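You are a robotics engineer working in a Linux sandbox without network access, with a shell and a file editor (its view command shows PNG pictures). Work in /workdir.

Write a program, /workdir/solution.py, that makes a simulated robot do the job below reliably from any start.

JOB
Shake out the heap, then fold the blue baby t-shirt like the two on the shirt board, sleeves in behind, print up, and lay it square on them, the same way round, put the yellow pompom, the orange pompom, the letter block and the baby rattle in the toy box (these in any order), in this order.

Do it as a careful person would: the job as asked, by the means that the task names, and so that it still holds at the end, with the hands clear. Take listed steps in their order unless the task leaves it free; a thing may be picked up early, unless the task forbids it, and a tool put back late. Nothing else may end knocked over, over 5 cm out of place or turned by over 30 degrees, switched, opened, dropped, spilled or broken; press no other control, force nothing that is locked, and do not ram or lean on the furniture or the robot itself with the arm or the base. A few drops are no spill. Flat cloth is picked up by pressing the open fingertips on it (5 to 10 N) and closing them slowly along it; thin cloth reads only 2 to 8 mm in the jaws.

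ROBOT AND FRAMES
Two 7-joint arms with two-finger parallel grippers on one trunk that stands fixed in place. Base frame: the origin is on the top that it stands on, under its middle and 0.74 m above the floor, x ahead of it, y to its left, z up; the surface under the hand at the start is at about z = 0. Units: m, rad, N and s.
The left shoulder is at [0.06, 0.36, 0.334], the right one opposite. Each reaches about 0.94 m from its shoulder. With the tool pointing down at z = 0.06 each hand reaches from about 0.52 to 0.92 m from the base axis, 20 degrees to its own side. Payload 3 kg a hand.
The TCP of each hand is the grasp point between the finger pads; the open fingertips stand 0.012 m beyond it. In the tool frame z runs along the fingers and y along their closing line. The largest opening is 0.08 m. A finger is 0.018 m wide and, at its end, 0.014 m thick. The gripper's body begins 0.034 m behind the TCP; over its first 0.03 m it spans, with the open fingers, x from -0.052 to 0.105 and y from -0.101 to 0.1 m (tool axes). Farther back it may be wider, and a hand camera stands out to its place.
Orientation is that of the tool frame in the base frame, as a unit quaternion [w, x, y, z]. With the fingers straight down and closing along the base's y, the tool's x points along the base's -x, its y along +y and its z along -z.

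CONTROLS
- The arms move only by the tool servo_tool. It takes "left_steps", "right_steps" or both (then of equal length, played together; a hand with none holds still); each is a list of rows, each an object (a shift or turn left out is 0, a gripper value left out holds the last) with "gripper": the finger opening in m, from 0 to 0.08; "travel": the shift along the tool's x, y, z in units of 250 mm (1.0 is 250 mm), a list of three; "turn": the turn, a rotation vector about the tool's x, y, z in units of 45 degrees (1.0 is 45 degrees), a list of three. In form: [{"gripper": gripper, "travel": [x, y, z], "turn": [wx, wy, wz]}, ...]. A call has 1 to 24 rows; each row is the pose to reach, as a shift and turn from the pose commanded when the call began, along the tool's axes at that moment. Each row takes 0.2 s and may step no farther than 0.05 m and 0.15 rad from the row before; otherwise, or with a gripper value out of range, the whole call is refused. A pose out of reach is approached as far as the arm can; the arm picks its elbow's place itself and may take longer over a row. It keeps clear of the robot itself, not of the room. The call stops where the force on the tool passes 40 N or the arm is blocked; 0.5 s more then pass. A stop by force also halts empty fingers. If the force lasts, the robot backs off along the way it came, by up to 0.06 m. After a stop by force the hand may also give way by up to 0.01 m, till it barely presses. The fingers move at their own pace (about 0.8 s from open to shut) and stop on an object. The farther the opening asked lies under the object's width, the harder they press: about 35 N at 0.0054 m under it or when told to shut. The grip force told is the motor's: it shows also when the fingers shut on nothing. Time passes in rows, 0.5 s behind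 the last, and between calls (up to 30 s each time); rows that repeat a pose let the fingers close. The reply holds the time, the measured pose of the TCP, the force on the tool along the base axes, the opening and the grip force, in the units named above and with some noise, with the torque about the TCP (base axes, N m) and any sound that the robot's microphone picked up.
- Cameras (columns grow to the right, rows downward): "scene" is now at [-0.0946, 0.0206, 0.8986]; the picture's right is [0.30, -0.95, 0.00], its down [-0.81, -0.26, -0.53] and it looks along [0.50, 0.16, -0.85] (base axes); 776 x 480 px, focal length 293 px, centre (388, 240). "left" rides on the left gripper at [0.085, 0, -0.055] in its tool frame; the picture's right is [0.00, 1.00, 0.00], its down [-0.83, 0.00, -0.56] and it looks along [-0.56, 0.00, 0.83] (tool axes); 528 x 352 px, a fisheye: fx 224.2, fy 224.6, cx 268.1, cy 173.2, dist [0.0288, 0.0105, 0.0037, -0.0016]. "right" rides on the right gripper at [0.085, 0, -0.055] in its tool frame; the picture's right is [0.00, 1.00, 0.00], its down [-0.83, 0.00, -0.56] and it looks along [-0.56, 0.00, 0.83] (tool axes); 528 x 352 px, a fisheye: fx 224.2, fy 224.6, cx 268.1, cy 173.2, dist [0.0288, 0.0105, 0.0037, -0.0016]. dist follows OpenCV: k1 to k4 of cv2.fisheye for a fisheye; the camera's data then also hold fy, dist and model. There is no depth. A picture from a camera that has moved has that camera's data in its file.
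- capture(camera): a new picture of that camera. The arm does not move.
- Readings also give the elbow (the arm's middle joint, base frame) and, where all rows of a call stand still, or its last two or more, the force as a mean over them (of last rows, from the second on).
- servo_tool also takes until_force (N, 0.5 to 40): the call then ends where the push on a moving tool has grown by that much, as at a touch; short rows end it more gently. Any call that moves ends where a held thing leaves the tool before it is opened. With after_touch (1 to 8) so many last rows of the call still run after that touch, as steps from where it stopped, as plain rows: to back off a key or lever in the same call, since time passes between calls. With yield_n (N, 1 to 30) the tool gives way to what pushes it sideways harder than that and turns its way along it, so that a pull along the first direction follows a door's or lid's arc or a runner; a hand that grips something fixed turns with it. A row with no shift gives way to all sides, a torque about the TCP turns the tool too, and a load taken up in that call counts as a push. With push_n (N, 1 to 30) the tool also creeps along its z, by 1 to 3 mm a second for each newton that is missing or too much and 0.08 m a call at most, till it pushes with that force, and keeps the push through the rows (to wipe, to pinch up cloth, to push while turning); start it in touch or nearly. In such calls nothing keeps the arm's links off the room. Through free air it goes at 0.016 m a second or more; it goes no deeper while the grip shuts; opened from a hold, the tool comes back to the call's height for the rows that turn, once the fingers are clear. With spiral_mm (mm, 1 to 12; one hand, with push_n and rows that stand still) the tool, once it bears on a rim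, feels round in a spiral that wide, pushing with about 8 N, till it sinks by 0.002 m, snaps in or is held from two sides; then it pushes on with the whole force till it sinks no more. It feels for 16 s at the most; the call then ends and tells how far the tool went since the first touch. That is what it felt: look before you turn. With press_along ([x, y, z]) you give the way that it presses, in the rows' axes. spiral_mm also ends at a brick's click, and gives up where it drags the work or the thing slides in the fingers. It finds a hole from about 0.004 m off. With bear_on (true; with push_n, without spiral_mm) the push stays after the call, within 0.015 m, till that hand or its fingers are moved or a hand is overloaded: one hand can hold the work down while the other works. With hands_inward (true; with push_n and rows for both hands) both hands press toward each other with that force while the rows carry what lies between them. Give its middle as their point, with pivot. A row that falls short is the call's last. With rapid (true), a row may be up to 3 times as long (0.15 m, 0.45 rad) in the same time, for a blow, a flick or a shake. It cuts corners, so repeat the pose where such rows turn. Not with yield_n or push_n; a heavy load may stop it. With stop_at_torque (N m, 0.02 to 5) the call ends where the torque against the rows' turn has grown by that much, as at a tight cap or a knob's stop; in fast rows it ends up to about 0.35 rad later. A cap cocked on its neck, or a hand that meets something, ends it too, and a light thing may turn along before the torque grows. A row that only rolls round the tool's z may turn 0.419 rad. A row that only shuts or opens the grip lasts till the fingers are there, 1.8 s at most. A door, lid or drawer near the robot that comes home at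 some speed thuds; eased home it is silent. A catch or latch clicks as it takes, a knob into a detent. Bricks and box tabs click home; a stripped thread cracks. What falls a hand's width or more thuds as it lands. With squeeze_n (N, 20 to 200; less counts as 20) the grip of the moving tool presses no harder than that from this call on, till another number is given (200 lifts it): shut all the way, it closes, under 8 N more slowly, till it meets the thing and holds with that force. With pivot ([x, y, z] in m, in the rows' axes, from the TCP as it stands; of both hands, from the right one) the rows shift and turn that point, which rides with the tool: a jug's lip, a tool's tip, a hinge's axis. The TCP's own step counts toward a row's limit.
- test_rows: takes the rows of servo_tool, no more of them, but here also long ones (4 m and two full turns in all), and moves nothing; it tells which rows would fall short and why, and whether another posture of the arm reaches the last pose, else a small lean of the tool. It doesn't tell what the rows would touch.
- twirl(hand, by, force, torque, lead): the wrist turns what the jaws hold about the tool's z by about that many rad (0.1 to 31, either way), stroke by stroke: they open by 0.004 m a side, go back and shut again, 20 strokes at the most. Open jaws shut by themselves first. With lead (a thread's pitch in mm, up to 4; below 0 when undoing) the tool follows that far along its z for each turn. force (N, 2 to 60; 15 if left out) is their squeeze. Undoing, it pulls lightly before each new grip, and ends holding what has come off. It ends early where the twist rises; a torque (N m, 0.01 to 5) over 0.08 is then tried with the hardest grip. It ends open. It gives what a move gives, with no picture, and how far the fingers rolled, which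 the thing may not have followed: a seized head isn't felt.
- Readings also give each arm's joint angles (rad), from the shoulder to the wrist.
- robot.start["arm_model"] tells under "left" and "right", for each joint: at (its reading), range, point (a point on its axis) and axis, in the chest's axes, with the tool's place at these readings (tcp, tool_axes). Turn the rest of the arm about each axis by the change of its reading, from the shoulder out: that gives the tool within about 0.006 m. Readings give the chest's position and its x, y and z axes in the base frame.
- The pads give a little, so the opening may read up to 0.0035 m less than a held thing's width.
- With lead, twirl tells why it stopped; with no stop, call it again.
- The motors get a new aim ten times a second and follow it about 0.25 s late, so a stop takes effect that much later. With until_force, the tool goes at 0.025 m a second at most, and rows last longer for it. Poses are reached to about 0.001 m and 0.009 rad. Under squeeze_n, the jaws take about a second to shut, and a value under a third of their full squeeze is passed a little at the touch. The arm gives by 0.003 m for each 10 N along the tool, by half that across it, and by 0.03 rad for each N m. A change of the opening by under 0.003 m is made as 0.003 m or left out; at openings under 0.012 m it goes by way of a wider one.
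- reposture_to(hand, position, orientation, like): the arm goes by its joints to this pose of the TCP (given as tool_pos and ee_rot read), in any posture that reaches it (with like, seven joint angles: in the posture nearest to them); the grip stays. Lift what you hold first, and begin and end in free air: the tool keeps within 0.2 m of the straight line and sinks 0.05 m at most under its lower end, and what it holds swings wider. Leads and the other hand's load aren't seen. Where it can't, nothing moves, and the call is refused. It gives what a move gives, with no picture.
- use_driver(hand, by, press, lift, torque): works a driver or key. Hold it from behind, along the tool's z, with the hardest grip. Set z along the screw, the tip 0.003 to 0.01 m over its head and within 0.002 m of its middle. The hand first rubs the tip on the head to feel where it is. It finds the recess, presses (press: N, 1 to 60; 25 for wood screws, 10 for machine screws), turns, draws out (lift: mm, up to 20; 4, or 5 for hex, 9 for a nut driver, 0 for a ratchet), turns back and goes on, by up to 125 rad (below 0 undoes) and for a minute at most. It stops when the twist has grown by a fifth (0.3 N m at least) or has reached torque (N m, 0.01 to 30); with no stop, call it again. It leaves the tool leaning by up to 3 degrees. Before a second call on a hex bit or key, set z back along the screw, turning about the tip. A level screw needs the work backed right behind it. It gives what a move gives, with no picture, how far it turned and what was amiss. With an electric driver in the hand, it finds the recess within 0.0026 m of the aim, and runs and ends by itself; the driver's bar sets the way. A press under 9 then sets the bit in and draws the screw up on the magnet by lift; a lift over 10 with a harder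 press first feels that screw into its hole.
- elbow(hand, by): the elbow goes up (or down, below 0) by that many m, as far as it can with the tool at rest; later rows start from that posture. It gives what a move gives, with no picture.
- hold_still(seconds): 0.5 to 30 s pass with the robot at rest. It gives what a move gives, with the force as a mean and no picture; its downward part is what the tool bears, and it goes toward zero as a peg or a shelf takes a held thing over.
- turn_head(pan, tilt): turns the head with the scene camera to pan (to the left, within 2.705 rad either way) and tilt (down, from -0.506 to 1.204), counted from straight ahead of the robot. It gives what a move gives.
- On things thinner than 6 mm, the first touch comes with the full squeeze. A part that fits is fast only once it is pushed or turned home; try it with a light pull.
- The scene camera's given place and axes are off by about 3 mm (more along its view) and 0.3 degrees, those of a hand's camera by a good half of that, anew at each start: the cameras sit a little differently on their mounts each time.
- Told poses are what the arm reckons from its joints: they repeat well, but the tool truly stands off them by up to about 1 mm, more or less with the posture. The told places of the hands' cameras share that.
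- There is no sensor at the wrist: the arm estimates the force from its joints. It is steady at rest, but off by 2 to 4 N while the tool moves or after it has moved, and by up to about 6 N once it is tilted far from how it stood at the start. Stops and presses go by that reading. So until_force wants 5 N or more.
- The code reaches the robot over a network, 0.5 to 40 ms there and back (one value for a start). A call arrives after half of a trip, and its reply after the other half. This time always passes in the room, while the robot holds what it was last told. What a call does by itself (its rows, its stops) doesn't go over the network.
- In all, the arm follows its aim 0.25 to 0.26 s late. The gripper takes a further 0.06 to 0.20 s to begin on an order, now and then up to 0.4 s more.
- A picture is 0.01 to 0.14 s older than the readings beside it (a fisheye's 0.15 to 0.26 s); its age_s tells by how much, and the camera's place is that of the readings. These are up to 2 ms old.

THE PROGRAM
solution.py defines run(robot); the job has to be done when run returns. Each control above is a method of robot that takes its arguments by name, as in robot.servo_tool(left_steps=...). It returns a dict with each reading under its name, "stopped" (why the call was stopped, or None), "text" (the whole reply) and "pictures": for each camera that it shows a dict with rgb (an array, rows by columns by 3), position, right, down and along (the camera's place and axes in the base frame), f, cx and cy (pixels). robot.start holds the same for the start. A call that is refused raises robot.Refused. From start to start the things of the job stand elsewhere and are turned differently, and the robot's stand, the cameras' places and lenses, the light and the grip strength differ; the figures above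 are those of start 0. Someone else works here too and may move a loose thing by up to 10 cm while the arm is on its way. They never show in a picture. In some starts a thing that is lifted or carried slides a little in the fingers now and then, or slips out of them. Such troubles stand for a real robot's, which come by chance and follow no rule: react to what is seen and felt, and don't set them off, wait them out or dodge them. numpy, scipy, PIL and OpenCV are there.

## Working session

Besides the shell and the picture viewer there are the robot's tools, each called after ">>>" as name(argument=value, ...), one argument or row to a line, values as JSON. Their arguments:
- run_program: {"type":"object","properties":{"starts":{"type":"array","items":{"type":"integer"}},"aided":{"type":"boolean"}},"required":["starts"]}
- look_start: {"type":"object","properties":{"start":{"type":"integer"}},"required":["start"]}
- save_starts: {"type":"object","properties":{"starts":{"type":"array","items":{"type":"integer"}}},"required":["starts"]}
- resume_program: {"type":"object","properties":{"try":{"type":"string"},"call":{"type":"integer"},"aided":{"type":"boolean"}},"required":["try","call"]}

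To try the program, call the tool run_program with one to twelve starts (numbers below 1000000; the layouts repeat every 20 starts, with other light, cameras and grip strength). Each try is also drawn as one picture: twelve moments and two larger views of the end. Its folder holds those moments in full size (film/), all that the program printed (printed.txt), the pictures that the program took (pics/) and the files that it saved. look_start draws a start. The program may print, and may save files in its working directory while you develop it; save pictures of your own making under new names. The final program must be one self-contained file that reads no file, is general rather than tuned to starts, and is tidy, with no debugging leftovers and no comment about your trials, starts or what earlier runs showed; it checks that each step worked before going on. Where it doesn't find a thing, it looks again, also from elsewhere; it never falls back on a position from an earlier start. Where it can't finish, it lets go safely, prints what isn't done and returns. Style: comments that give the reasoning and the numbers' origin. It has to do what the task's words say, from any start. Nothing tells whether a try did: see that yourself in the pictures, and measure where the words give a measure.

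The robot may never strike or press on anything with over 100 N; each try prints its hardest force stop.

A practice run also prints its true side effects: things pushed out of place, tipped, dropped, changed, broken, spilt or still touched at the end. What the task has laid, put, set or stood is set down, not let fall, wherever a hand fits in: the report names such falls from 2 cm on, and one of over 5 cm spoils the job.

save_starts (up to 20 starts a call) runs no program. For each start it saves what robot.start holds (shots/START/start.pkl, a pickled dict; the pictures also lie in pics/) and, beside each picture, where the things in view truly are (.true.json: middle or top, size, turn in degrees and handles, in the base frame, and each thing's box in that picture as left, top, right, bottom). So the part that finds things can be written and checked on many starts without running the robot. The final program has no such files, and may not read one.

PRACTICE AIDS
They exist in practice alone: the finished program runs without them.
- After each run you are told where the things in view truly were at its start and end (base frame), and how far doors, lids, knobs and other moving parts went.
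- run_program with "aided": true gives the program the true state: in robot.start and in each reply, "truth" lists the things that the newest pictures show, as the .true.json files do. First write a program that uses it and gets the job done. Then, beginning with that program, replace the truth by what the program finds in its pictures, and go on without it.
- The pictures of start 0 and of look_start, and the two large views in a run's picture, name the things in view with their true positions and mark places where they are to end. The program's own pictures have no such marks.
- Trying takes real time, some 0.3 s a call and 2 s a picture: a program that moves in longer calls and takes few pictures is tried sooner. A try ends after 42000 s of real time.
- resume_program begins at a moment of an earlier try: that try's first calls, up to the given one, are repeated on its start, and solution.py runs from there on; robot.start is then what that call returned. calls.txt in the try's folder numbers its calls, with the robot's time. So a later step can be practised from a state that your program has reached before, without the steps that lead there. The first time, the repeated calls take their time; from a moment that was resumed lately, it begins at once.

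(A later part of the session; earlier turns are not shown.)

```bash
cd /workdir; cat src/30_things.py
```

```text
# ---------------------------------------------------------------- the things on the desk

BOARD = Outline(rectangle(0.24, 0.21))      # the shirt board; its first axis points to the collars
PILE_SIZE, PILE_TOP = np.array([0.178, 0.163]), 0.046
BOX_SIZE, BOX_RIM, BOX_FLOOR = np.array([0.15, 0.18]), 0.056, 0.010
TOY_BOARD_TOP, TUB_RIM = 0.006, 0.07


def find_pile(pictures):
    """The place of the folded shirts, heading toward their collars, or None."""
    view, top = TopView(pictures, 0.005), TopView(pictures, PILE_TOP)
    # The grey shirts hardly differ from the desk, but they lie square and in the middle of their board.
    for duck in top.blobs(top.duck(), least=0.0008):
        # They may hide stretches of the board's margin, so all its pieces round the print are taken.
        pieces = view.blobs(view.cardboard() & (length(GRID - duck.centre) < 0.21), least=0.0004)
        board = pieces[0].hull(*pieces) if pieces else None
        if board and 0.7 < board.area / (0.24 * 0.21) < 1.3:
            place = BOARD.find(board)[0]
            if BOARD.shown(place, board).mean() > 0.55 and length(duck.centre - place.at) < 0.07:
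                # The print lies toward the fold, away from the collar.
                return Place(place.at, wrap(place.heading + np.pi * (place.own(duck.centre)[0] > 0)))
    return None


def find_box(pictures):
    """The place of the toy box, heading away from the robot across its long sides, or None."""
    view = TopView(pictures, BOX_RIM)
    for blob in view.blobs(view.cardboard(), gap=0.006, least=0.02):
        body = cv2.morphologyEx(blob.mask.astype(np.uint8), cv2.MORPH_OPEN, square(11)) > 0
        for box in view.blobs(body, least=0.02)[:1]:
            if box.whole and view.cardboard()[box.mask].mean() > 0.55:
                place, miss = box.hull().cuboid(BOX_SIZE, TOY_BOARD_TOP, BOX_RIM)
                if miss < 0.005:
                    return place
    return None


class Toy:
    """A kind of toy: the width that the jaws meet, half its height and its outline from above."""

    def __init__(self, name, width, half_height, sides):
        self.name, self.width, self.half_height, self.sides = name, width, half_height, np.array(sides)


RATTLE = Toy('baby rattle', 0.013, 0.015, (0.094, 0.030))
BLOCK = Toy('letter block', 0.036, 0.018, (0.036, 0.036))
YELLOW = Toy('yellow pompom', 0.043, 0.022, (0.045, 0.045))
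ORANGE = Toy('orange pompom', 0.043, 0.022, (0.045, 0.045))


def find_toys(pictures, box):
    """The places of the toys that show, on their board, near it or in the box."""
    view = TopView(pictures, 0.025)
    own = box.own(GRID)
    about = (np.abs(own - (-0.09, 0)) < (0.32, 0.24)).all(-1)
    found = {}
    pompom = (view.yellow > 0.35) & about
    for toy, mask in ((YELLOW, pompom & (view.red > 0.11) & (view.red < 0.25)), (ORANGE, pompom & (view.red >= 0.25))):
        for blob in view.blobs(mask, least=0.0007)[:1]:
            if blob.whole and blob.area < 0.003:
                found[toy] = Place(blob.centre, 0)
    ends = view.blobs((view.red > 0.24) & (view.yellow < 0.22) & about, gap=0.006, least=0.00025)[:2]
    if len(ends) == 2 and all(end.whole for end in ends) and 0.055 < length(ends[0].centre - ends[1].centre) < 0.09:
        found[RATTLE] = Place((ends[0].centre + ends[1].centre) / 2, bearing(ends[0].centre - ends[1].centre))
    # The green letters and frames make the block yellower for its red than cardboard and the rattle's handle.
    wood = (view.yellow > 0.07) & (view.yellow < 0.33) & (view.warm > 0) & about
    for toy, place in found.items():
        wood &= (np.abs(place.own(GRID)) > toy.sides / 2 + 0.002).any(-1)
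    lettered = cv2.morphologyEx((wood & (view.yellow - view.red > 0.085)).astype(np.uint8), cv2.MORPH_OPEN, square(2))
    for blob in view.blobs(wood & (cv2.dilate(lettered, square(3)) > 0), least=0.0009):
        if blob.whole and blob.area < 0.005:
            top = TOY_BOARD_TOP + 2 * BLOCK.half_height
            place, miss = blob.hull().cuboid(BLOCK.sides, TOY_BOARD_TOP, top)
            if miss < 0.005:
                # The frame on its top face tells the heading better than the silhouette does.
                found[BLOCK] = Place(place.at, TopView(pictures, top).square_edges(place.at, 0.012, 0.023))
                break
    return found


def find_tub_side(pictures, box):
    """The y of the right side of the sewing tub, which stands behind the box and is grey like the desk.

    Its rim shows as a thin bright line along x. If it doesn't, the side is put at the end of the search.
    """
    view = TopView(pictures, TUB_RIM)
    rows, ys = np.abs(GRID[:, 0, 0] - box.at[0] - 0.19) < 0.04, GRID[0, :, 1]
    brightness = np.log(view.rgb[rows].mean((0, 2)) + 1)
    ridge = brightness - (np.roll(brightness, 3) + np.roll(brightness, -3)) / 2
    ridge[np.abs(ys - box.at[1] + 0.115) > 0.075] = 0
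    return ys[ridge.argmax()] - 0.004 if ridge.max() > 0.03 else box.at[1] - 0.19
```

```bash
cd /workdir; cat src/40_rig.py src/50_desk.py
```

```text
# ---------------------------------------------------------------- moving

STRAIGHT_DOWN = np.diag([-1.0, 1.0, -1.0])
FINGERTIP = 0.012       # the fingertips stand this far beyond the TCP
WRIST = 0.22            # and the wrist this far behind it
WRIST_RANGE = 2.3       # the last joint turns 2.9 either way, but near its ends the elbow swings out


class Pose:
    """A hand pointing down: TCP, the bearing toward which its camera looks, and the lean of its top.

    The jaws close across that bearing. `grip` None keeps the opening.
    """

    def __init__(self, at, z, facing, grip=None, lean=(0, 0)):
        self.at, self.z, self.facing = np.array(at, float), float(z), float(facing)
        self.grip, self.lean = grip, np.array(lean, float)

    def but(self, **changes):
        return Pose(**{**vars(self), **changes})

    def raised(self, z):
        """The pose backed off along the fingers to height z."""
        return self.but(at=self.at + self.lean * (z - self.z), z=z)

    def axes(self):
        tip = Rotation.from_rotvec([-self.lean[1], self.lean[0], 0]) * Rotation.from_rotvec([0, 0, self.facing])
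        return tip.as_matrix() @ STRAIGHT_DOWN


# At rest the hands are out of the scene camera's view of the middle of the desk, with the elbows up.
PARKED = {'left': Pose((0.38, 0.36), 0.3, -0.8, 0.04), 'right': Pose((0.42, -0.52), 0.3, 0.4, 0.04)}
RESTING = {'left': [0, -0.7, 0, 2.8, 0, 1.0, -0.8], 'right': [-0.4, -0.45, 0, 2.6, 0, 1.0, -0.8]}
RESTING_ELBOW = {'left': np.array([-0.08, 0.36, 0.63]), 'right': np.array([0, -0.335, 0.655])}


def wrist_middle(hand, at):
    """The facing at which the last joint stands in the middle of its useful range."""
    return bearing(at - SHOULDER[hand]) + (-0.4 if hand == 'left' else 0.4)


def wrist_turn(hand, pose):
    return wrap(pose.facing - wrist_middle(hand, pose.at))


def facing_for(hand, at, closing, like=None):
    """Of the two facings that close the jaws along a bearing, the one nearer to `like` or to mid-range."""
    middle = wrist_middle(hand, at)
    like = middle if like is None else like
    options = [f for f in (closing - np.pi / 2, closing + np.pi / 2) if abs(wrap(f - middle)) < WRIST_RANGE]
    return min(options, key=lambda f: abs(wrap(f - like)))


def lack(gap, wanted):
    """The cost of a gap that is too small; costs are squared lengths."""
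    return np.maximum(wanted - gap, 0) ** 2


def strain(left, right, z):
    """The cost of having the wrists over these points and the TCPs at height z; test_rows gave the limits.

    A wrist stays 0.3 from its shoulder, 0.27 from the other one, and 0.21 from the other arm. Upper arm and
    forearm span 0.69, and the wrist stands 0.088 beyond them; at z = 0.127 it is level with the shoulder.
    """
    cost, farthest = 0, 0.088 + np.sqrt(0.69 ** 2 - (z - 0.127) ** 2)
    for shoulder, wrist, other in ((SHOULDER['left'], left, right), (SHOULDER['right'], right, left)):
        arm, other = wrist - shoulder, other - shoulder
        reach = length(arm)
        nearest = arm * np.clip((arm * other).sum(-1) / reach ** 2, 0, 1)[..., None]
        # The elbow can often dodge the other hand, so that limit counts for less.
        cost = (cost + lack(reach, 0.3) + lack(farthest, reach) + lack(length(other), 0.27)
                + 0.3 * lack(length(other - nearest), 0.21))
    return cost


def overhead(hand, at, z):
    """The pose in which a hand's camera looks nearly straight down on a point, from 0.08 over z."""
    out = unit(bearing(at - SHOULDER[hand]))
    return Pose(at + 0.05 * out, z, bearing(out), 0.04, 0.35 * out)


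def each(poses, change):
    return {hand: change(pose) for hand, pose in poses.items()}


class Rig:
    """The robot, commanded by lists of poses for one hand or both."""

    def __init__(self, robot):
        self.robot, self.state = robot, robot.start

    def call(self, tool, **arguments):
        try:
            reply = getattr(self.robot, tool)(**arguments)
        except self.robot.Refused as refusal:
            raise Setback(f'{tool} was refused: {refusal}') from refusal
        if 'left_tool_pos' in reply:
            self.state = reply
        return reply

    def picture(self, camera):
        return self.call('capture', camera=camera)['pictures'][camera]

    def opening(self, hand):
        return self.state[hand + '_gripper_width']

    def measured(self, hand):
        w, x, y, z = self.state[hand + '_ee_rot']
        return np.array(self.state[hand + '_tool_pos'], float), Rotation.from_quat([x, y, z, w]).as_matrix()

    def pose(self, hand):
        tcp, axes = self.measured(hand)
        top = -axes[:2, 2]
        lean = top * np.arcsin(min(length(top), 1)) / max(length(top), 1e-9)
        level = Rotation.from_rotvec([lean[1], -lean[0], 0]).as_matrix() @ axes
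        return Pose(tcp[:2], tcp[2], bearing(-level[:2, 0]), lean=lean)

    def paths(self, goals, step, turn):
        """Poses from where the hands are through their goals, in step with each other.

        A wrist turns through the middle of its range, never across the gap between its ends.
        """
        goals = {hand: [poses] if isinstance(poses, Pose) else poses for hand, poses in goals.items()}
        last, paths = {hand: self.pose(hand) for hand in goals}, {hand: [] for hand in goals}
        for stage in zip(*goals.values()):
            legs, count = [], 1
            for hand, b in zip(goals, stage):
                a = last[hand]
                swing = wrap(wrist_middle(hand, b.at) - wrist_middle(hand, a.at)) + wrist_turn(hand, b) - wrist_turn(hand, a)
                count = max(count, np.hypot(length(b.at - a.at), b.z - a.z) / step,
                            np.hypot(swing, length(b.lean - a.lean)) / turn)
                legs.append((hand, a, b, swing))
                last[hand] = b
            for hand, a, b, swing in legs:
                paths[hand] += [Pose(a.at + t * (b.at - a.at), a.z + t * (b.z - a.z), a.facing + t * swing, b.grip,
                                     a.lean + t * (b.lean - a.lean))
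                                for t in np.linspace(0, 1, int(np.ceil(count)) + 1)[1:]]
        return paths

    def rows(self, hand, poses):
        """Poses as the servo's rows: along the tool's axes, in units of 0.25 m and 45 degrees."""
        tcp, axes = self.measured(hand)
        return [{'travel': (axes.T @ (np.r_[pose.at, pose.z] - tcp) / 0.25).tolist(),
                 'turn': (Rotation.from_matrix(axes.T @ pose.axes()).as_rotvec() / (np.pi / 4)).tolist(),
                 **({} if pose.grip is None else {'gripper': float(pose.grip)})} for pose in poses]

    def reaches(self, goals):
        """Whether the arms can go through these poses without meeting a limit or each other."""
        paths = self.paths(goals, step=0.1, turn=0.3)
        count = len(next(iter(paths.values())))
        keep = np.unique(np.linspace(0, count - 1, 24).round().astype(int))
        rows = {hand + '_steps': self.rows(hand, [path[k] for k in keep]) for hand, path in paths.items()}
        return 'every row is in reach' in self.call('test_rows', **rows)['text']

    def play(self, paths, **options):
        """Send rows, 24 to a call; gives the reason if the robot stopped."""
        for first in range(0, len(next(iter(paths.values()))), 24):
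            rows = {hand + '_steps': self.rows(hand, path[first:first + 24]) for hand, path in paths.items()}
            stopped = self.call('servo_tool', **rows, **options)['stopped']
            if stopped:
                return stopped
        return None

    def move(self, goals, step=0.04, rest=0):
        """Go through the goals. The steps stay a little under the servo's limits of 0.05 m and 0.15 rad."""
        paths = {hand: path + path[-1:] * rest for hand, path in self.paths(goals, step, 0.125).items()}
        stopped = self.play(paths)
        for hand, path in paths.items():
            if stopped or length(self.measured(hand)[0] - np.r_[path[-1].at, path[-1].z]) > 0.02:
                raise Setback(f'the {hand} hand did not get where it was sent: {stopped}')

    def aim_for(self, goals, **options):
        """Go as far toward the goals as the arms can, where it doesn't matter exactly how far that is."""
        with contextlib.suppress(Setback):
            self.move(goals, **options)

    def park(self, hands=HANDS):
        """Bring empty hands to their rest, by the joints where an arm has wound itself up."""
        goals = {hand: [self.pose(hand).raised(max(self.pose(hand).z, 0.12)), PARKED[hand]] for hand in hands}
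        if self.reaches(goals):
            self.play(self.paths(goals, 0.045, 0.14))
        for hand in [*hands, *hands]:
            rest = PARKED[hand]
            if length(self.pose(hand).at - rest.at) > 0.02 or length(self.state[hand + '_elbow'] - RESTING_ELBOW[hand]) > 0.13:
                x, y, z, w = Rotation.from_matrix(rest.axes()).as_quat()
                if self.pose(hand).z < 0.2:
                    self.aim_for({hand: self.pose(hand).raised(0.2).but(grip=rest.grip)})
                with contextlib.suppress(Setback):
                    self.call('reposture_to', hand=hand, position=[*rest.at, rest.z], orientation=[w, x, y, z], like=RESTING[hand])

    def feel_down(self, goals):
        """Lower the hands to their goals or to the first touch; 6 N is just over the reading's error."""
        return bool(self.play(self.paths(goals, 0.01, 0.1), until_force=6))

    def grip(self, openings, **options):
        self.call('servo_tool', **{hand + '_steps': [{'gripper': float(v)}] for hand, v in openings.items()}, **options)


# ---------------------------------------------------------------- the room to work in

# The outposts of a hand in tool axes: the underside of the gripper's body and of its camera, and the wrist.
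OUTPOSTS = np.array([(x, y, -0.034) for x in (-0.022, 0.022) for y in np.linspace(-0.1, 0.1, 7)]
                    + [(x, y, -0.040) for x in (0.07, 0.105) for y in (-0.03, 0.03)]
                    + [(*(0.07 * unit(k * np.pi / 3)), -0.28) for k in range(6)])


def gap_to(place, sides, points):
    """How far points lie outside a rectangle (below 0: inside)."""
    over = np.abs(place.own(points)) - np.asarray(sides) / 2
    return length(np.maximum(over, 0)) + np.minimum(over.max(-1), 0)


def room_among(blocks, points, z):
    """The gap from points at height z to the nearest block, given as place, sides and top.

    Heights are known better than places, so a gap over a block counts threefold.
    """
    return np.min([np.maximum(gap_to(place, sides, points), 3 * (z - top)) for place, sides, top in blocks], 0)


def hand_room(room, pose, shifts=np.zeros(2)):
    """The least gap round a hand, or one such gap for each of many shifts of its pose."""
    points = np.r_[pose.at, pose.z] + OUTPOSTS @ pose.axes().T
    return room(points[:, :2] + shifts[..., None, :], points[:, 2]).min(-1)


class Desk:
    """What stands round the free middle of the desk, as blocks with a height."""

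    def __init__(self, box, pile, tub_side):
        self.box, self.pile = box, pile
        # The box stands at the far end of the toy board, and the tub, 0.2 deep, between it and the wall.
        self.toy_board = Place(box.world((-0.09, 0)), box.heading)
        self.wall = box.at[0] + 0.305
        self.fixed = [(Place((self.wall - 0.105, tub_side + 0.135), 0), (0.21, 0.27), TUB_RIM),
                      (Place((self.wall + 0.5, 0), 0), (1, 3), 2),
                      (Place((0, 0), 0), (0.18, 0.2), 2),
                      (pile, PILE_SIZE, PILE_TOP)]
        feet = [(Place(foot, 0), (0.16, 0.18), 0.3) for foot in SHOULDER.values()]
        # The toys lie well inside their board's edge; only the soft pompoms stand higher than the block.
        blocks = [*self.fixed, *feet, (box, BOX_SIZE, BOX_RIM), (self.toy_board, (0.35, 0.2), TOY_BOARD_TOP),
                  (self.toy_board, (0.35, 0.18), TOY_BOARD_TOP + 2 * BLOCK.half_height)]
        # Planning asks for the room at millions of points, so it is kept in a table.
        self.table = room_among(blocks, GRID[::2, ::2], np.arange(0, 0.09, CELL)[:, None, None])
        # The lane is a strip along x for laying the bunched shirt, which is up to 0.3 wide.
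        ys = np.arange(box.at[1], pile.at[1], -0.01)
        strips = np.stack(np.meshgrid(np.arange(0.25, 0.56, 0.03), ys), -1)
        self.lane = ys[np.minimum(self.room(strips, 0).min(1), 0.175).argmax()]

    def room(self, points, z):
        cells = np.broadcast_arrays(np.divide(z, CELL), *np.moveaxis((CORNER - points) / (2 * CELL), -1, 0))
        return self.table[tuple(np.clip(np.round(c).astype(int), 0, n - 1) for c, n in zip(cells, self.table.shape))]


def survey(rig):
    """Park the arms and find the box and the pile, from the head first and then from the hands."""
    rig.call('turn_head', pan=-0.15, tilt=1.05)
    rig.park()
    scene = rig.picture('scene')
    box, pile = find_box([scene]), find_pile([scene])
    for x in (0.42, 0.34, 0.5):
        if box is None:
            rig.move({'left': Pose((x, 0.32), 0.38, -np.pi / 2)}, rest=1)
            box = find_box([rig.picture('left')])
        if pile is None:
            rig.move({'right': overhead('right', np.array([x, -0.48]), 0.45)}, rest=1)
            pile = find_pile([rig.picture('right')])
    if box is None or pile is None:
        raise GiveUp('the toy box was not found' if box is None else 'the pile of folded shirts was not found')
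    return Desk(box, pile, find_tub_side([scene], box))
```

```bash
cd /workdir; cat src/55_model.py
```

```text
# ---------------------------------------------------------------- the shirt's shape

# The shirt's own axes: the first runs from the hem to the collar, the second across. The outline
# was measured on the shirt lying flat: hem, side, armpit, sleeve, shoulder, neck.
HALF_SHIRT = np.array([(0, 0), (0, 0.128), (0.192, 0.130), (0.181, 0.180), (0.249, 0.215), (0.304, 0.117),
                       (0.341, 0.048), (0.331, 0.028), (0.328, 0)])
SHIRT = Outline(np.vstack([HALF_SHIRT, HALF_SHIRT[-2:0:-1] * (1, -1)]))
SHIRT_LENGTH, PRINT_AT = 0.341, np.array([0.22, 0])
# Folded, it has the fold at one end and the collar at the other.
BUNDLE = Outline([(-0.089, -0.078), (0.073, -0.085), (0.089, -0.048), (0.078, 0), (0.089, 0.048), (0.073, 0.085), (-0.089, 0.078)])

BITE = 0.022            # a pinch takes in this much cloth from the edge

# The strip is about as wide as the pile; folds close up 0.006 inside these creases. It tapers a
# little, so that the lower half hides under the upper.
SIDE_CREASE = np.array([(0, 0.080), (0.32, 0.086)])
SIDE_GRIPS = np.array([(0.022, 0.128 - BITE), (0.232, 0.206 - BITE)])
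# The cross fold leaves the upper half as long as the pile, after its bend has taken up some 0.01.
# Its grips lie far out on the shoulders, where they hold the folded-in sleeves too.
CROSS_CREASE = np.array([(0.156, 0), (0.156, 1)])
CROSS_GRIPS = np.array([(0.305, 0.066), (0.305, -0.066)])
FOLDS = [(SIDE_GRIPS, SIDE_CREASE), (SIDE_GRIPS * (1, -1), SIDE_CREASE * (1, -1)), (CROSS_GRIPS, CROSS_CREASE)]


class Hold:
    """Two points by which the shirt hangs open, because it lies to one side of their line."""

    def __init__(self, *grips):
        self.grips = np.array(grips)
        line = Place(self.grips.mean(0), bearing(self.grips[1] - self.grips[0]) + np.pi / 2)
        if line.own((SHIRT_LENGTH / 2, 0))[0] > 0:
            line.heading += np.pi
        ahead, aside = line.own(SHIRT.points).T
        self.out, self.drop = line.heading, -ahead.min()
        near = (ahead > -0.06) & (np.abs(aside) < length(self.grips[1] - self.grips[0]) / 2 + 0.035)
        self.edge, self.half = Outline(SHIRT.polygon, near), aside[near] > 0

    def find(self, places, blob):
        """A place of the shirt at which its own edge shows round both points, or None."""
        # Pleats may have drawn this edge a few cm toward the rest of the shirt. With three quarters
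        # of the shirt open, an edge that is off the outline is only wavy.
        for place in places + [self.edge.settle(place, blob, within=0.04) for place in places[:1]]:
            shown = self.edge.shown(place, blob)
            least = 0 if blob.area > 0.075 and place is places[0] else 0.5 if self is HEM else 0.4
            if (min(shown[self.half].mean(), shown[~self.half].mean()) >= least
                    and beyond(blob.polygon, place.world(self.grips)).max() < 0.012):
                return place
        return None


# Hung from the hem, the shirt lands smooth. The other holds serve to bring the hem free.
HEM, SHOULDERS = Hold((BITE, 0.112), (BITE, -0.112)), Hold((0.288, 0.105), (0.288, -0.105))
HOLDS = [HEM, SHOULDERS, Hold(*SIDE_GRIPS), Hold(*SIDE_GRIPS * (1, -1))]
# The two corners that lie farthest apart; the half with the shoulders hangs lower.
DIAGONAL = Hold((0.02, -0.11), (0.235, 0.19))


def print_is_up(place, blob):
    # A flap may cover most of the duck; its head alone is some 80 cells.
    return (length(place.own(GRID[blob.view.duck() & blob.hull().mask]) - PRINT_AT) < 0.045).sum() > 25


def lies_flat(place, blob):
    """Nothing sticks out and the body lies open. The sleeves may be curled, since they go inside."""
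    missing = beyond(blob.polygon, place.world(SHIRT.points))
    along, across = np.abs(SHIRT.points).T
    body, collar = (along < 0.16) | (across < 0.11), along > 0.31
    return (SHIRT.shown(place, blob)[body].mean() > 0.7 and beyond(SHIRT.polygon, place.own(blob.rim)).max() < 0.025
            and missing[body].max() < 0.024 and missing[collar].max() < 0.02)


def span(place, blob, first=-1.0, last=1.0):
    """The least and greatest own coordinates of a blob, within a stretch along its first axis."""
    own = place.own(blob.points)
    own = own[(own[:, 0] > first) & (own[:, 0] < last)]
    if not len(own):
        raise Setback('the shirt is not where it was left')
    return np.percentile(own, [0.3, 99.7], axis=0)


def mirrored(points, crease):
    line = Place(crease[0], bearing(crease[1] - crease[0]))
    return line.world(line.own(points) * (1, -1))


# ---------------------------------------------------------------- planning for two hands

PINCH_OPENING = 0.04    # so the outer finger lands beside the cloth and sweeps the edge up
PINCH_HEIGHT = FINGERTIP + 0.003
LAY_HEIGHT = FINGERTIP + 0.008      # laid cloth is let go just over its two layers
DRAG = 0.025            # laid cloth is drawn on by this much, which pulls it straight
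WIPE = 0.03             # the opened jaws go on by this much, which lays the held edge down
# Leaning the hands makes room between the arms. In a pinch both fingertips have to stay level.
PINCH_LEANS = np.array([0, 0.12, -0.12, 0.24, -0.24, 0.34, -0.34])
FREE_LEANS = np.vstack([(0, 0), *(lean * unit(np.arange(8) * np.pi / 4) for lean in (0.2, 0.4))])
MOST_CROSSING = 1.8


def crossing(points):
    """How far the line from the right hand to the left is turned from that of the shoulders."""
    return wrap(bearing(points[0] - points[1]) - np.pi / 2)


def left_first(points):
    return points if points[0, 1] > points[1, 1] else points[::-1]


def points_of(poses):
    return np.array([poses[hand].at for hand in HANDS])


def astride(pose, out):
    """The open hand's pose for a pinch: its inner finger stands where the shut jaws will."""
    return pose.but(at=pose.at + unit(out) * PINCH_OPENING / 2, grip=PINCH_OPENING)


class Planner:
    """Chooses poses and places by their cost: 0 with room to spare, else the squares of the lacking gaps.

    Pairs of points list the left hand's first. With `shifts`, a cost is given for each shift of the whole.
    """

    def __init__(self, desk):
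        self.desk = desk

    def crowding(self, hand, pose, shifts):
        """The cost of one pose. The limits of the arms are set on the safe side, those of the room are not."""
        gap = np.minimum(hand_room(self.desk.room, pose, shifts), self.desk.room(pose.at + shifts, pose.z - FINGERTIP) - 0.01)
        return 9 * lack(gap, 0.01) + 0.001 * pose.lean @ pose.lean + 0.01 * lack(-abs(wrist_turn(hand, pose)), 0.1 - WRIST_RANGE)

    def leaning(self, stages, leans, shifts):
        """The cost of both hands' poses in some stages, at their best leans, and the best few pairs of leans."""
        cost = 0
        for poses in stages:
            own = [np.stack([self.crowding(hand, poses[hand].but(lean=lean), shifts) for lean in leans], -1) for hand in HANDS]
            left, right = (poses[hand].at + shifts[..., None, :] + WRIST * leans for hand in HANDS)
            cost = (cost + own[0][..., :, None] + own[1][..., None, :]
                    + strain(left[..., :, None, :], right[..., None, :, :], poses['left'].z))
        ranks = cost.reshape(-1, len(leans) ** 2).min(0).argsort()[:8]
        return cost.min((-1, -2)), [dict(zip(HANDS, leans[list(divmod(rank, len(leans)))])) for rank in ranks]

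    def pinch(self, points, out, shifts=np.zeros(2), then=None):
        """The cost of a pinch at an edge that faces `out`, and its best few pairs of poses.

        The cameras are turned outward. `then` are points to which the hands go on.
        """
        facing = out + np.pi / 2 * np.sign(wrap(bearing(points[0] - points[1]) - out))
        poses = {'left': Pose(points[0], PINCH_HEIGHT, facing + np.pi), 'right': Pose(points[1], PINCH_HEIGHT, facing)}
        stages = [each(poses, lambda pose: astride(pose, out))]
        if then is not None:
            stages.append({hand: poses[hand].but(at=at, z=2 * PINCH_HEIGHT) for hand, at in zip(HANDS, then)})
        cost, ranks = self.leaning(stages, np.outer(PINCH_LEANS, unit(facing)), shifts)
        return cost, [{hand: poses[hand].but(lean=leans[hand]) for hand in HANDS} for leans in ranks]

    def carried(self, poses, points, z, shifts=np.zeros(2)):
        """The cost and the poses of two hands that have gone to other points, turning with their line."""
        turn = crossing(points) - crossing(points_of(poses))
        poses = {hand: Pose(at, z, poses[hand].facing + turn) for hand, at in zip(HANDS, points)}
        cost, ranks = self.leaning([poses], FREE_LEANS, shifts)
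        return cost, {hand: poses[hand].but(lean=ranks[0][hand]) for hand in HANDS}

    def takings(self, place, hold, shifts=np.zeros(2)):
        """The ways to take a hold, as cost, pairs of poses and which hand has which point of the shirt."""
        return [(*self.pinch(place.world(grips), place.heading + hold.out, shifts), grips)
                for grips in (hold.grips, hold.grips[::-1]) if abs(crossing(place.world(grips))) < MOST_CROSSING]

    def taking(self, place, hold, shifts):
        return np.min([taking[0] for taking in self.takings(place, hold, shifts)], 0)

    def fold(self, grips, crease, shifts=np.zeros(2)):
        """The cost, pairs of poses and the outward bearing for carrying two points over a crease."""
        out = bearing(grips[0] - mirrored(grips[0], crease))
        ways = [self.pinch(points, out, shifts, then=mirrored(points, crease))
                for points in (grips, grips[::-1]) if abs(crossing(points)) < MOST_CROSSING]
        return np.min([way[0] for way in ways], 0), min(ways, key=lambda way: way[0].min())[1], out

    def overlap(self, points, shifts, wanted):
        return lack(self.desk.room(points + shifts[..., None, :], 0.002).min(-1), wanted)

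    def folding(self, place, shifts=np.zeros(2)):
        """The cost of folding the shirt where it lies, and of turning the right wrist to tow it off."""
        towing = Pose(place.world(CROSS_CREASE[0]) + shifts.reshape(-1, 2).mean(0), 0, place.heading + np.pi / 2)
        return (sum(self.fold(place.world(grips), place.world(crease), shifts)[0] for grips, crease in FOLDS)
                + 0.03 * lack(-abs(wrist_turn('right', towing)), 0.2 - WRIST_RANGE))

    def landings(self, hold, grips, poses, flips):
        """Where to lay a held shirt, best first, as cost, place, the hands' last points and their way.

        The next hold has to be easy to take there; after a hold by the hem, the folding counts most.
        """
        xs, ys = np.arange(0.3, 0.56, 0.02), self.desk.lane + np.arange(-0.14, 0.11, 0.01)
        middles, found = np.stack(np.meshgrid(xs, ys), -1).reshape(-1, 2), []
        for flip, heading in itertools.product(flips, np.radians(np.arange(0, 360, 10))):
            place, face = Place(-SHIRT_LENGTH / 2 * unit(heading), heading), -1 if flip else 1
            ends, way = place.world(grips * (1, face)), unit(heading + face * hold.out)
            if abs(crossing(ends)) > MOST_CROSSING:
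                continue
            lies = [place]
            if hold is DIAGONAL:
                # It isn't known which hand has the sleeve, so the mirror image is as likely.
                lies.append(Place(mirrored(place.at, ends.mean(0) + np.outer((0, 1), way)), 2 * bearing(way) - heading))
            cost = 0
            for lie in lies:
                cloth = lie.world(SHIRT.points[::3])
                cloth = cloth[(cloth - ends[0]) @ way < 0.03]
                cost += (self.overlap(cloth, middles, 0.012) + self.overlap(cloth, middles - DRAG * way, 0.005)
                         + 0.001 * self.overlap(cloth, middles, 0.1)) / len(lies)
                if hold is HEM:
                    cost += self.folding(lie, middles) + 0.2 * self.taking(lie, HEM, middles)
                else:
                    cost += self.taking(lie, SHOULDERS if hold is DIAGONAL else HEM, middles) / len(lies)
            cost += self.carried(poses, ends - (hold.drop + 2 * DRAG) * way, hold.drop + 0.1, middles)[0]
            cost += self.carried(poses, ends, LAY_HEIGHT, middles)[0]
            best = middles[cost.argmin()]
            found.append((cost.min(), Place(place.at + best, heading), ends + best, way))
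        return sorted(found, key=lambda landing: landing[0])

    def spread(self, poses, middle, line, apart, z):
        return self.carried(poses, middle + np.outer((0.5, -0.5), apart * unit(line + np.pi / 2)), z)[1]

    def laying(self, poses, ends, way, drop):
        """The hands' paths from a hold to hanging behind the landing, and from there down onto it."""
        start, height = points_of(poses), drop + 0.11
        first, last, apart = crossing(start), crossing(ends), length(start[0] - start[1])
        here, there = start.mean(0), ends.mean(0)
        behind = there - (drop + 2 * DRAG) * way
        # The hands keep their distance while their line turns, so the cloth stays spread.
        lifting = [(here + t * (behind - here), first + t * (last - first), height)
                   for t in np.linspace(0, 1, 2 + int(abs(last - first) / 0.4))]
        # Going down as fast as ahead lays the cloth without drawing it; the last stretch draws it straight.
        laying = [(behind, last, drop + 0.035), (there - DRAG * way, last, LAY_HEIGHT + 0.02), (there, last, LAY_HEIGHT)]
        stages = [each(poses, lambda pose: pose.but(z=max(pose.z, 0.08)))]
        stages += [self.spread(poses, middle, line, apart, z) for middle, line, z in lifting + laying]
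        return [{hand: [stage[hand] for stage in part] for hand in HANDS} for part in (stages[:-3], stages[-3:])]
```

```bash
cd /workdir; cat src/60_shirt.py
```

```text
# ---------------------------------------------------------------- handling the shirt

def edge_near(on_cloth, at, out, bite, slide):
    """A point near `at` that lies `bite` inside an edge facing `out`; it may slide along that edge."""
    runs, found = np.arange(-0.06, 0.05, 0.002), []
    for aside in np.arange(-slide, slide + 0.001, 0.005):
        ray = Place(at, out).world(np.column_stack([runs, np.full(len(runs), aside)]))
        # The middle half of a finger has to be on the cloth.
        inside = np.all([on_cloth(ray + side * unit(out + np.pi / 2)) for side in (-0.004, 0.004)], 0)
        last = len(runs) - 1 - inside[::-1].argmax()
        if 8 <= last < len(runs) - 1 and inside[last - 8:last].all():
            # The edge of a corner that is tucked under falls back faster than this allows for.
            found.append((runs[last] - 0.7 * abs(aside), ray[last] - bite * unit(out)))
    if not found:
        raise Setback('the edge of the shirt is no longer where it was seen')
    return max(found, key=lambda option: option[0])[1]


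class Shirt:
    """Everything that is done to the blue shirt."""

    def __init__(self, rig, desk):
        self.rig, self.desk, self.plan = rig, desk, Planner(desk)
        self.holding, self.shaken, self.tolerated = set(), False, 0.02 ** 2

    # ---- looking

    def seen_by(self, cameras, z=0.004):
        blob = TopView([self.rig.picture(camera) for camera in cameras], z).shirt()
        if blob is None:
            raise Setback('the shirt is not in view')
        return blob

    def look(self):
        """The shirt from the head, with the arms out of the way; failing that, from a hand."""
        self.rig.park()
        try:
            return self.seen_by(['scene'])
        except Setback:
            self.rig.move({'left': Pose((0.3, 0.2), 0.45, -0.5), 'right': Pose((0.3, -0.3), 0.45, 0)}, rest=1)
            return self.seen_by(HANDS)

    def look_closely(self, place):
        """The whole shirt from both hands, one over each end; their cameras are the better aligned."""
        ends = left_first(place.world([(0.02, 0), (0.31, 0)]))
        self.rig.aim_for(self.plan.carried(self.plan.pinch(ends, place.heading + np.pi / 2)[1], ends, 0.27)[1], rest=1)
        return self.seen_by(HANDS, 0.006)

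    # ---- handling cloth

    def pinch(self, blob, poses, out, ground=0.0, bite=BITE, slide=0.03):
        """Pinch the edge of the cloth at one or two poses, which were planned on `blob`.

        A last look from just above puts them right; the correction is given back as a function of points.
        """
        self.rig.move(each(poses, lambda pose: astride(pose, out).raised(ground + 0.14)), rest=1)
        near = self.seen_by(poses, ground + 0.004)
        known = Outline(blob.polygon - blob.centre)
        shift = known.settle(Place(blob.centre, 0), near)
        if np.mean(np.abs(beyond(known.polygon, shift.own(near.rim))) < 0.008) < 0.6:
            shift = Place(blob.centre, 0)

        def corrected(points):
            return shift.world(points - blob.centre)

        def on_cloth(points):
            return np.where(near.view.sees(points), beyond(near.polygon, points), beyond(known.polygon, shift.own(points))) < 0

        out += shift.heading
        poses = each(poses, lambda pose: pose.but(at=edge_near(on_cloth, corrected(pose.at), out, bite, slide),
                                                  facing=pose.facing + shift.heading))
        self.rig.move(each(poses, lambda pose: astride(pose, out).raised(ground + 0.045)))
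        self.rig.feel_down(each(poses, lambda pose: astride(pose, out).raised(ground + 0.006)))
        # The hand follows the closing jaws so that the inner finger stands still and drags nothing.
        paths = {}
        for hand in poses:
            start = self.rig.pose(hand)
            paths[hand] = [start.but(at=start.at - unit(out) * t * PINCH_OPENING / 2, grip=(1 - t) * PINCH_OPENING)
                           for t in (0, 0, 0.2, 0.4, 0.6, 0.8, 1)]
        self.holding |= set(poses)
        self.rig.play(paths, push_n=7)
        self.rig.grip(dict.fromkeys(poses, 0))
        self.check_hold()
        return {hand: pose.but(z=self.rig.pose(hand).z, grip=0) for hand, pose in poses.items()}, corrected

    def check_hold(self):
        # Empty jaws read 0; the thinnest hold reads 0.0015.
        if any(self.rig.opening(hand) < 0.0007 for hand in self.holding):
            raise Setback('the cloth is not in the jaws')

    def carry(self, goals, **options):
        self.rig.move(goals, **options)
        self.check_hold()

    def release(self, hands, way=np.zeros(2), room=None):
        """Let go, and wipe the edge that stood in the jaws down along `way`, as far as there is room."""
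        self.rig.grip({hand: self.rig.opening(hand) + 0.014 for hand in hands})
        self.holding -= set(hands)
        room, goals = room or self.desk.room, {}
        for hand in hands:
            pose, runs = self.rig.pose(hand), np.linspace(0, WIPE, 7)[:, None] * way
            # The leading finger ends 0.025 ahead of the TCP.
            free = (hand_room(room, pose, runs) > 0.002) & (room(pose.at + runs + 0.025 * way, pose.z - FINGERTIP) > 0.004)
            pose = pose.but(at=pose.at + runs[max(np.cumprod(free).sum() - 1, 0)])
            goals[hand] = [pose, pose, pose.but(z=pose.z + 0.04), pose.but(z=pose.z + 0.09, grip=PINCH_OPENING)]
        self.rig.aim_for(goals, step=0.03)

    def shake(self, times):
        """Jerk the hands down and up by 0.08, as fast as rows go."""
        paths = {}
        for hand in self.holding:
            pose = self.rig.pose(hand)
            paths[hand] = [pose.but(z=pose.z - 0.08), pose] * times + [pose]
        self.rig.play(paths, rapid=True)
        self.check_hold()

    def put_down(self):
        """After a setback: free the hands, laying what still hangs in them down along the lane."""
        held = [hand for hand in self.holding if self.rig.opening(hand) > 0.0007 and self.rig.pose(hand).z > 0.1][:1]
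        free = [hand for hand in HANDS if hand not in held]
        self.holding = set()
        self.rig.grip(dict.fromkeys(free, PINCH_OPENING))
        self.rig.park(free)
        for hand in held:
            pose, facing = self.rig.pose(hand), -0.6 if hand == 'left' else 0.6
            self.rig.aim_for({hand: [pose.but(z=0.45, lean=(0, 0)), Pose((0.53, self.desk.lane), 0.45, facing),
                                     Pose((0.3, self.desk.lane), 0.06, facing)]})
            self.release([hand])

    # ---- shaking out

    def pinch_tip(self, hand, blob, merit, bite=BITE):
        """Pinch the shirt at the best point of its rim that the hand has room for."""
        tried = []
        for point in blob.rim[np.argsort(-merit(blob.rim))]:
            if any(length(point - other) < 0.025 for other in tried):
                continue
            tried.append(point)
            out = bearing(point - blob.points[length(blob.points - point) < 0.045].mean(0))
            at = point - bite * unit(out)
            pose = Pose(at, PINCH_HEIGHT, facing_for(hand, at, out, like=-0.5 if hand == 'left' else 0.4))
            start = astride(pose, out)
            if (hand_room(self.desk.room, start) > 0.004 and self.desk.room(start.at, 0.005) > -0.004
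                    and self.rig.reaches({hand: [start.raised(0.14), start, pose]})):
                return self.pinch(blob, {hand: pose}, out, bite=bite, slide=0.015)[0][hand]
        raise Setback('no edge of the shirt can be reached')

    def loosen(self, blob):
        """Lift the heap by its rim, shake it and draw it toward the robot: a corner trails farthest."""
        lane = self.desk.lane
        self.rig.move({'left': Pose(blob.centre - 0.02 * unit(-0.5), 0.28, -0.5, PINCH_OPENING)}, rest=1)
        blob = self.seen_by(['left'], 0.012)
        # A deep grip would lift the heap as a clump, so the point that stands out most is taken.
        pose = self.pinch_tip('left', blob, lambda rim: length(rim - blob.centre), bite=0.03)
        # From corner to corner the shirt is 0.43 long.
        high = Pose((0.45, lane + 0.02), 0.53, -0.6)
        self.carry({'left': [pose.but(z=0.15), high]})
        self.shake(3)
        self.shaken = True
        self.carry({'left': [high.but(at=(0.53, lane), z=0.45), high.but(at=(0.53, lane), z=0.36), high.but(at=(0.21, lane), z=0.04)]})
        self.release(['left'])

    def stretch_out(self, blob, toward):
        """Hang the shirt from the corner that lies farthest `toward`, then from that and the lowest one.

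        Laid down from there it is smooth, with at most a fold along the line between the two.
        """
        lane, far = self.desk.lane, min(self.desk.wall - 0.11, 0.65)
        pose = self.pinch_tip('right', blob, lambda rim: rim @ unit(toward))
        high, low = Pose((0.27, lane), 0.55, 0.3), Pose((far, lane), 0.05, 0)
        self.carry({'right': [pose.but(z=0.15), high]})
        self.shake(3)
        self.carry({'right': [high.but(at=(0.22, lane), z=0.44), low]})
        poses = {'left': self.pinch_tip('left', self.seen_by(['scene'], 0.008), lambda rim: -rim[:, 0]), 'right': low}
        # The left hand swings away from the right arm; then both draw apart till the cloth is taut.
        apart, middle, line = length(poses['left'].at - low.at), np.array([0.45, lane + 0.1]), 0.9
        hanging = self.plan.spread(poses, middle, line, apart - 0.02, 0.36)
        self.carry({hand: [poses[hand].but(z=0.1, at=poses[hand].at - (0.01 * (hand == 'right'), 0)), hanging[hand]] for hand in HANDS})
        poses = self.tauten(hanging, min(apart + 0.05, 0.4))
        # It is planned for as if held by the sleeves, when most of it hangs under the hands.
        hold = Hold(*[(0.235, side * length(poses['left'].at - poses['right'].at) / 2) for side in (1, -1)])
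        for cost, target, ends, way in self.plan.landings(hold, hold.grips, poses, (False, True))[:12]:
            lifting, laying = self.plan.laying(poses, ends, way, hold.drop)
            if self.rig.reaches({hand: lifting[hand] + laying[hand] for hand in HANDS}):
                note('stretch to', target.world((0.17, 0)), np.degrees(target.heading).round(), 'cost', np.sqrt(cost).round(3))
                return self.lay(poses, ends, way, hold.drop)
        raise Setback('there is no room to lay the shirt down')

    def tauten(self, poses, most):
        """Draw the hands apart till the cloth pulls, or to the most that can lie between them."""
        line = poses['left'].at - poses['right'].at
        if most - length(line) < 0.006:
            return poses
        step, signs = unit(bearing(line)), {'left': 0.5, 'right': -0.5}
        goals = {hand: poses[hand].but(at=poses[hand].at + signs[hand] * (most - length(line)) * step) for hand in HANDS}
        slack = 0.008 if self.rig.play(self.rig.paths(goals, 0.008, 0.1), until_force=5) else 0
        self.check_hold()
        return {hand: poses[hand].but(at=self.rig.pose(hand).at - signs[hand] * slack * step) for hand in HANDS}

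    # ---- laying out flat, print down

    def lay(self, poses, ends, way, drop, width=0):
        """Lift the shirt, draw out pleats till the hands are `width` apart, shake it and lay it down."""
        lifting = self.plan.laying(poses, ends, way, drop)[0]
        self.carry(lifting)
        poses = self.tauten({hand: lifting[hand][-1] for hand in HANDS}, width)
        self.shake(2)
        self.carry(self.plan.laying(poses, ends, way, drop)[1], step=0.035)
        self.release(HANDS, way)

    def lay_out(self, place, blob, hold):
        """Take a hold and lay the shirt anew, from the hem with the print down; False if there is no way to."""
        flips, out, options = [print_is_up(place, blob)] if hold is HEM else [False, True], place.heading + hold.out, []
        for cost, poses, grips in self.plan.takings(place, hold):
            starts = each(poses, lambda pose: astride(pose, out))
            if (min(hand_room(self.desk.room, pose) for pose in starts.values()) > -0.004
                    and self.rig.reaches(each(starts, lambda pose: [pose.raised(0.14), pose]))):
                options += [(cost + more, *landing, poses) for more, *landing in self.plan.landings(hold, grips, poses, flips)[:8]]
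        for cost, target, ends, way, poses in sorted(options, key=lambda option: option[0]):
            lifting, laying = self.plan.laying(poses, ends, way, hold.drop)
            starts = each(poses, lambda pose: astride(pose, out))
            if self.rig.reaches({hand: [starts[hand].raised(0.14), starts[hand], *lifting[hand], *laying[hand]] for hand in HANDS}):
                self.tolerated = (np.sqrt(self.plan.folding(target)) + 0.02) ** 2
                note('lay_out', HOLDS.index(hold), 'flips', flips, 'from', place.world((0.17, 0)), np.degrees(place.heading).round(), 'to', target.world((0.17, 0)), np.degrees(target.heading).round(), 'cost', np.sqrt(cost).round(3), 'crossing', np.degrees([crossing(points_of(poses)), crossing(ends)]).round())
                self.lay(self.pinch(blob, poses, out)[0], ends, way, hold.drop, length(ends[0] - ends[1]))
                return True
        note('no way for hold', HOLDS.index(hold), len(options))
        return False

    def open_out(self):
        """Shake the shirt out and bring it to lie flat and print down; gives its place."""
        taken, tried_at = [], dict.fromkeys(HOLDS, np.inf)
        for _ in range(ROUNDS):
            try:
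                blob = self.look()
                places = SHIRT.find(blob)
                place, flat = places[0], lies_flat(places[0], blob)
                # A fold across the shirt lets either end match the outline, so close rivals count too.
                places = [rival for rival in places if SHIRT.score(rival, blob) > 0.55 * SHIRT.score(place, blob)]
                note('open_out: area', round(blob.area, 4), 'shown', SHIRT.shown(place, blob).mean().round(2), 'flat', flat, 'up', print_is_up(place, blob), 'holds', [HOLDS.index(h) for h in HOLDS if h.find(places, blob)], 'cost', np.sqrt(self.plan.folding(place)).round(3), 'at', place.world((0.17, 0)), np.degrees(place.heading).round())
                if self.shaken and flat and not print_is_up(place, blob) and self.plan.folding(place) < self.tolerated:
                    return place
                # Even folded twice the shirt covers more than this.
                heaped = not self.shaken or blob.area < 0.035
                # A hold that has just left the shirt rumpled comes last; one that failed isn't taken on the same lie.
                for hold in [] if heaped or len(taken) > 4 else sorted(HOLDS, key=lambda hold: [hold] == taken[-1:] and not flat):
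                    free = length(blob.centre - tried_at[hold]) > 0.004 and hold.find(places, blob)
                    tried_at[hold] = blob.centre
                    if free and self.lay_out(free, blob, hold):
                        taken.append(hold)
                        break
                else:
                    taken = []
                    if heaped:
                        self.loosen(blob)
                        blob = self.look()
                    self.stretch_out(blob, 0 if heaped else np.pi / 2)
                tried_at = dict.fromkeys(HOLDS, np.inf)
            except Setback as setback:
                report(setback)
                self.put_down()
        raise GiveUp('the shirt could not be laid out flat')

    # ---- folding

    def arcs(self, poses, crease, layers):
        """The paths of pinched cloth over a crease to its mirror image, flat enough to leave it slack."""
        goals = {}
        for hand, pose in poses.items():
            end = mirrored(pose.at, crease)
            middle, rise = (pose.at + end) / 2, max(0.4 * length(end - pose.at), RISE)
            # Each layer of the shirt lies about 0.005 thick.
            low = FINGERTIP + 0.005 * (layers + 1)
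            goals[hand] = [pose.but(at=middle + (pose.at - middle) * np.cos(t), z=pose.z + (low - pose.z) * t / np.pi + rise * np.sin(t))
                           for t in np.linspace(0, np.pi, 7)[1:]]
        return goals

    def turn_over(self, blob, poses, crease, out, layers, slide):
        poses, corrected = self.pinch(blob, poses, out, slide=slide)
        for h in HANDS: self.rig.picture(h)  # dev
        self.carry(self.arcs(poses, corrected(crease), layers), step=0.03)
        for h in HANDS: self.rig.picture(h)  # dev
        self.release(HANDS, -unit(out))

    def fold_sides(self, place):
        """Turn both sides in, sleeves and all; gives the place and the look of the strip."""
        blob = self.look_closely(place)
        place = SHIRT.settle(place, blob)
        for layers, side in enumerate((1, -1), 1):
            self.turn_over(blob, *self.plan.side_fold(place, side)[1:], layers + 1, slide=0.02)
            blob = self.look_closely(place)
            edges = np.array([np.max(side * span(place, blob, a, a + 0.06)[:, 1]) for a in np.arange(0, 0.3, 0.06)])
            note('side', side, 'edges', edges, 'length', span(place, blob)[:, 0])
            if edges.max() > 0.13:
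                raise Setback('a side of the shirt did not fold in straight')
        return place, blob

    def fold_across(self, place, blob):
        """Bring the hem up to the collar; gives the place of the bundle, whose print is underneath."""
        hem, collar = span(place, blob)[:, 0]
        low, high = span(place, blob, hem + 0.005, hem + 0.03)[:, 1]
        crease = place.world(CROSS_CREASE + ((hem + collar - SHIRT_LENGTH) / 2, 0))
        out, self_note = place.heading + np.pi, note('hem', hem, low, high)
        # Leaning apart, the hands come as close as 0.105.
        grips = left_first(place.world([(hem + BITE, (low + high + side * max(high - low - 0.026, 0.105)) / 2) for side in (1, -1)]))
        planned = self.plan.fold(grips, crease)[1]
        apart = unit(bearing(planned['left'].at - planned['right'].at))
        for fresh, leans in itertools.product((False, True), ((0.3, 0.3), (0.36, 0.36), (0.2, 0.36), (0.36, 0.2), (0.2, 0.2))):
            if fresh and leans == (0.3, 0.3):
                self.rig.park()
            poses = {hand: planned[hand].but(lean=lean * apart) for hand, lean in zip(HANDS, (leans[0], -leans[1]))}
            arcs = self.arcs(poses, crease, 4)
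            if self.rig.reaches({hand: [astride(poses[hand], out).raised(0.14), astride(poses[hand], out), *arcs[hand]] for hand in HANDS}):
                note('cross', fresh, leans, [hand_room(self.desk.room, astride(p, out)).round(3) for p in poses.values()])
                self.turn_over(blob, poses, crease, out, 4, slide=0)
                return Place(place.world((collar - PILE_SIZE[0] / 2, 0)), place.heading)
        raise Setback('the hem cannot be reached')

    # ---- onto the pile

    def measure_bundle(self, place, ground):
        """Look down on the folded shirt from the right hand; gives its place, its sides and the blob."""
        self.rig.move({'right': overhead('right', place.at, ground + 0.27)}, rest=1)
        blob = self.seen_by(['right'], ground + 0.012)
        if not blob.whole:
            raise Setback('the folded shirt is not where it was left')
        place = BUNDLE.settle(Place(blob.centre, place.heading), blob)
        low, high = span(place, blob)
        note('bundle', place.world((low + high) / 2), np.degrees(place.heading).round(1), 'sides', high - low, 'fill', round(blob.area / np.prod(high - low), 2))
        return Place(place.world((low + high) / 2), place.heading), high - low, blob

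    def find_pile_again(self):
        for shift in (0, 0.08, -0.06):
            self.rig.aim_for({'right': overhead('right', self.desk.pile.at + (shift, 0), 0.33 + abs(shift))}, rest=1)
            pile = find_pile([self.rig.picture('right')])
            if pile:
                return pile
        raise Setback('the pile of folded shirts was not found')

    def lay_on_pile(self, place, sides, blob, ground, aim, flip):
        """Hang the bundle from the middle of its fold and draw it onto the pile, collar end first.

        The face that leads comes to lie underneath, so the hand's turn decides which face ends on top.
        """
        out, drop = place.heading + np.pi, sides[0] - BITE
        at, back = place.world((BITE - sides[0] / 2, 0)), unit(aim.heading)
        turn = aim.heading - place.heading + np.pi * flip
        end_at, low = aim.world((BITE - sides[0] / 2, 0)), PILE_TOP + FINGERTIP + 0.015

        def paths(pose, lean):
            end = Pose(end_at, low + 0.04 * lean, pose.facing + turn, 0, lean * unit(bearing(end_at - SHOULDER['right'])))
            behind = end.but(at=end_at + (drop + 2 * DRAG) * back, z=PILE_TOP + drop + 0.06, lean=(0, 0))
            lifting = [pose.but(z=pose.z + 0.04), pose.but(at=pose.at - drop / 2 * unit(out), z=behind.z, lean=(0, 0)), behind]
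            return lifting, [behind.but(z=behind.z - 0.025), end.but(at=end_at + DRAG * back, z=end.z + 0.02), end]

        # Close to its own foot the arm gets down only with the tool's top leaning outward.
        for lean, side in itertools.product((0, 0.1, 0.2, 0.3, 0.4, 0.5), (1, -1)):
            first = facing_for('right', at, out)
            pose = Pose(at, ground + FINGERTIP, first + np.pi * (side < 0))
            lifting, laying = paths(pose, lean)
            if (all(abs(wrist_turn('right', p)) < WRIST_RANGE for p in (pose, *laying))
                    and self.rig.reaches({'right': [pose.raised(0.15), pose, *lifting, *laying, laying[-1].but(at=end_at - 0.008 * back)]})):
                break
        else:
            raise Setback('the pile cannot be reached with the folded shirt')
        note('lay_on_pile lean', lean, 'aim', aim.at, np.degrees(aim.heading).round(1))
        poses, _ = self.pinch(blob, {'right': pose}, out, ground, slide=0)
        lifting, laying = paths(poses['right'], lean)
        self.carry({'right': lifting}, step=0.03, rest=2)
        self.rig.picture('scene'); self.rig.picture('right'); self.rig.picture('left')  # dev
        self.carry({'right': laying}, step=0.025)
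        self.rig.picture('scene'); self.rig.picture('right')  # dev
        self.release(['right'], -back, lambda points, z: np.ones(points.shape[:-1]))


ROUNDS, RISE = 6, 0.04
```

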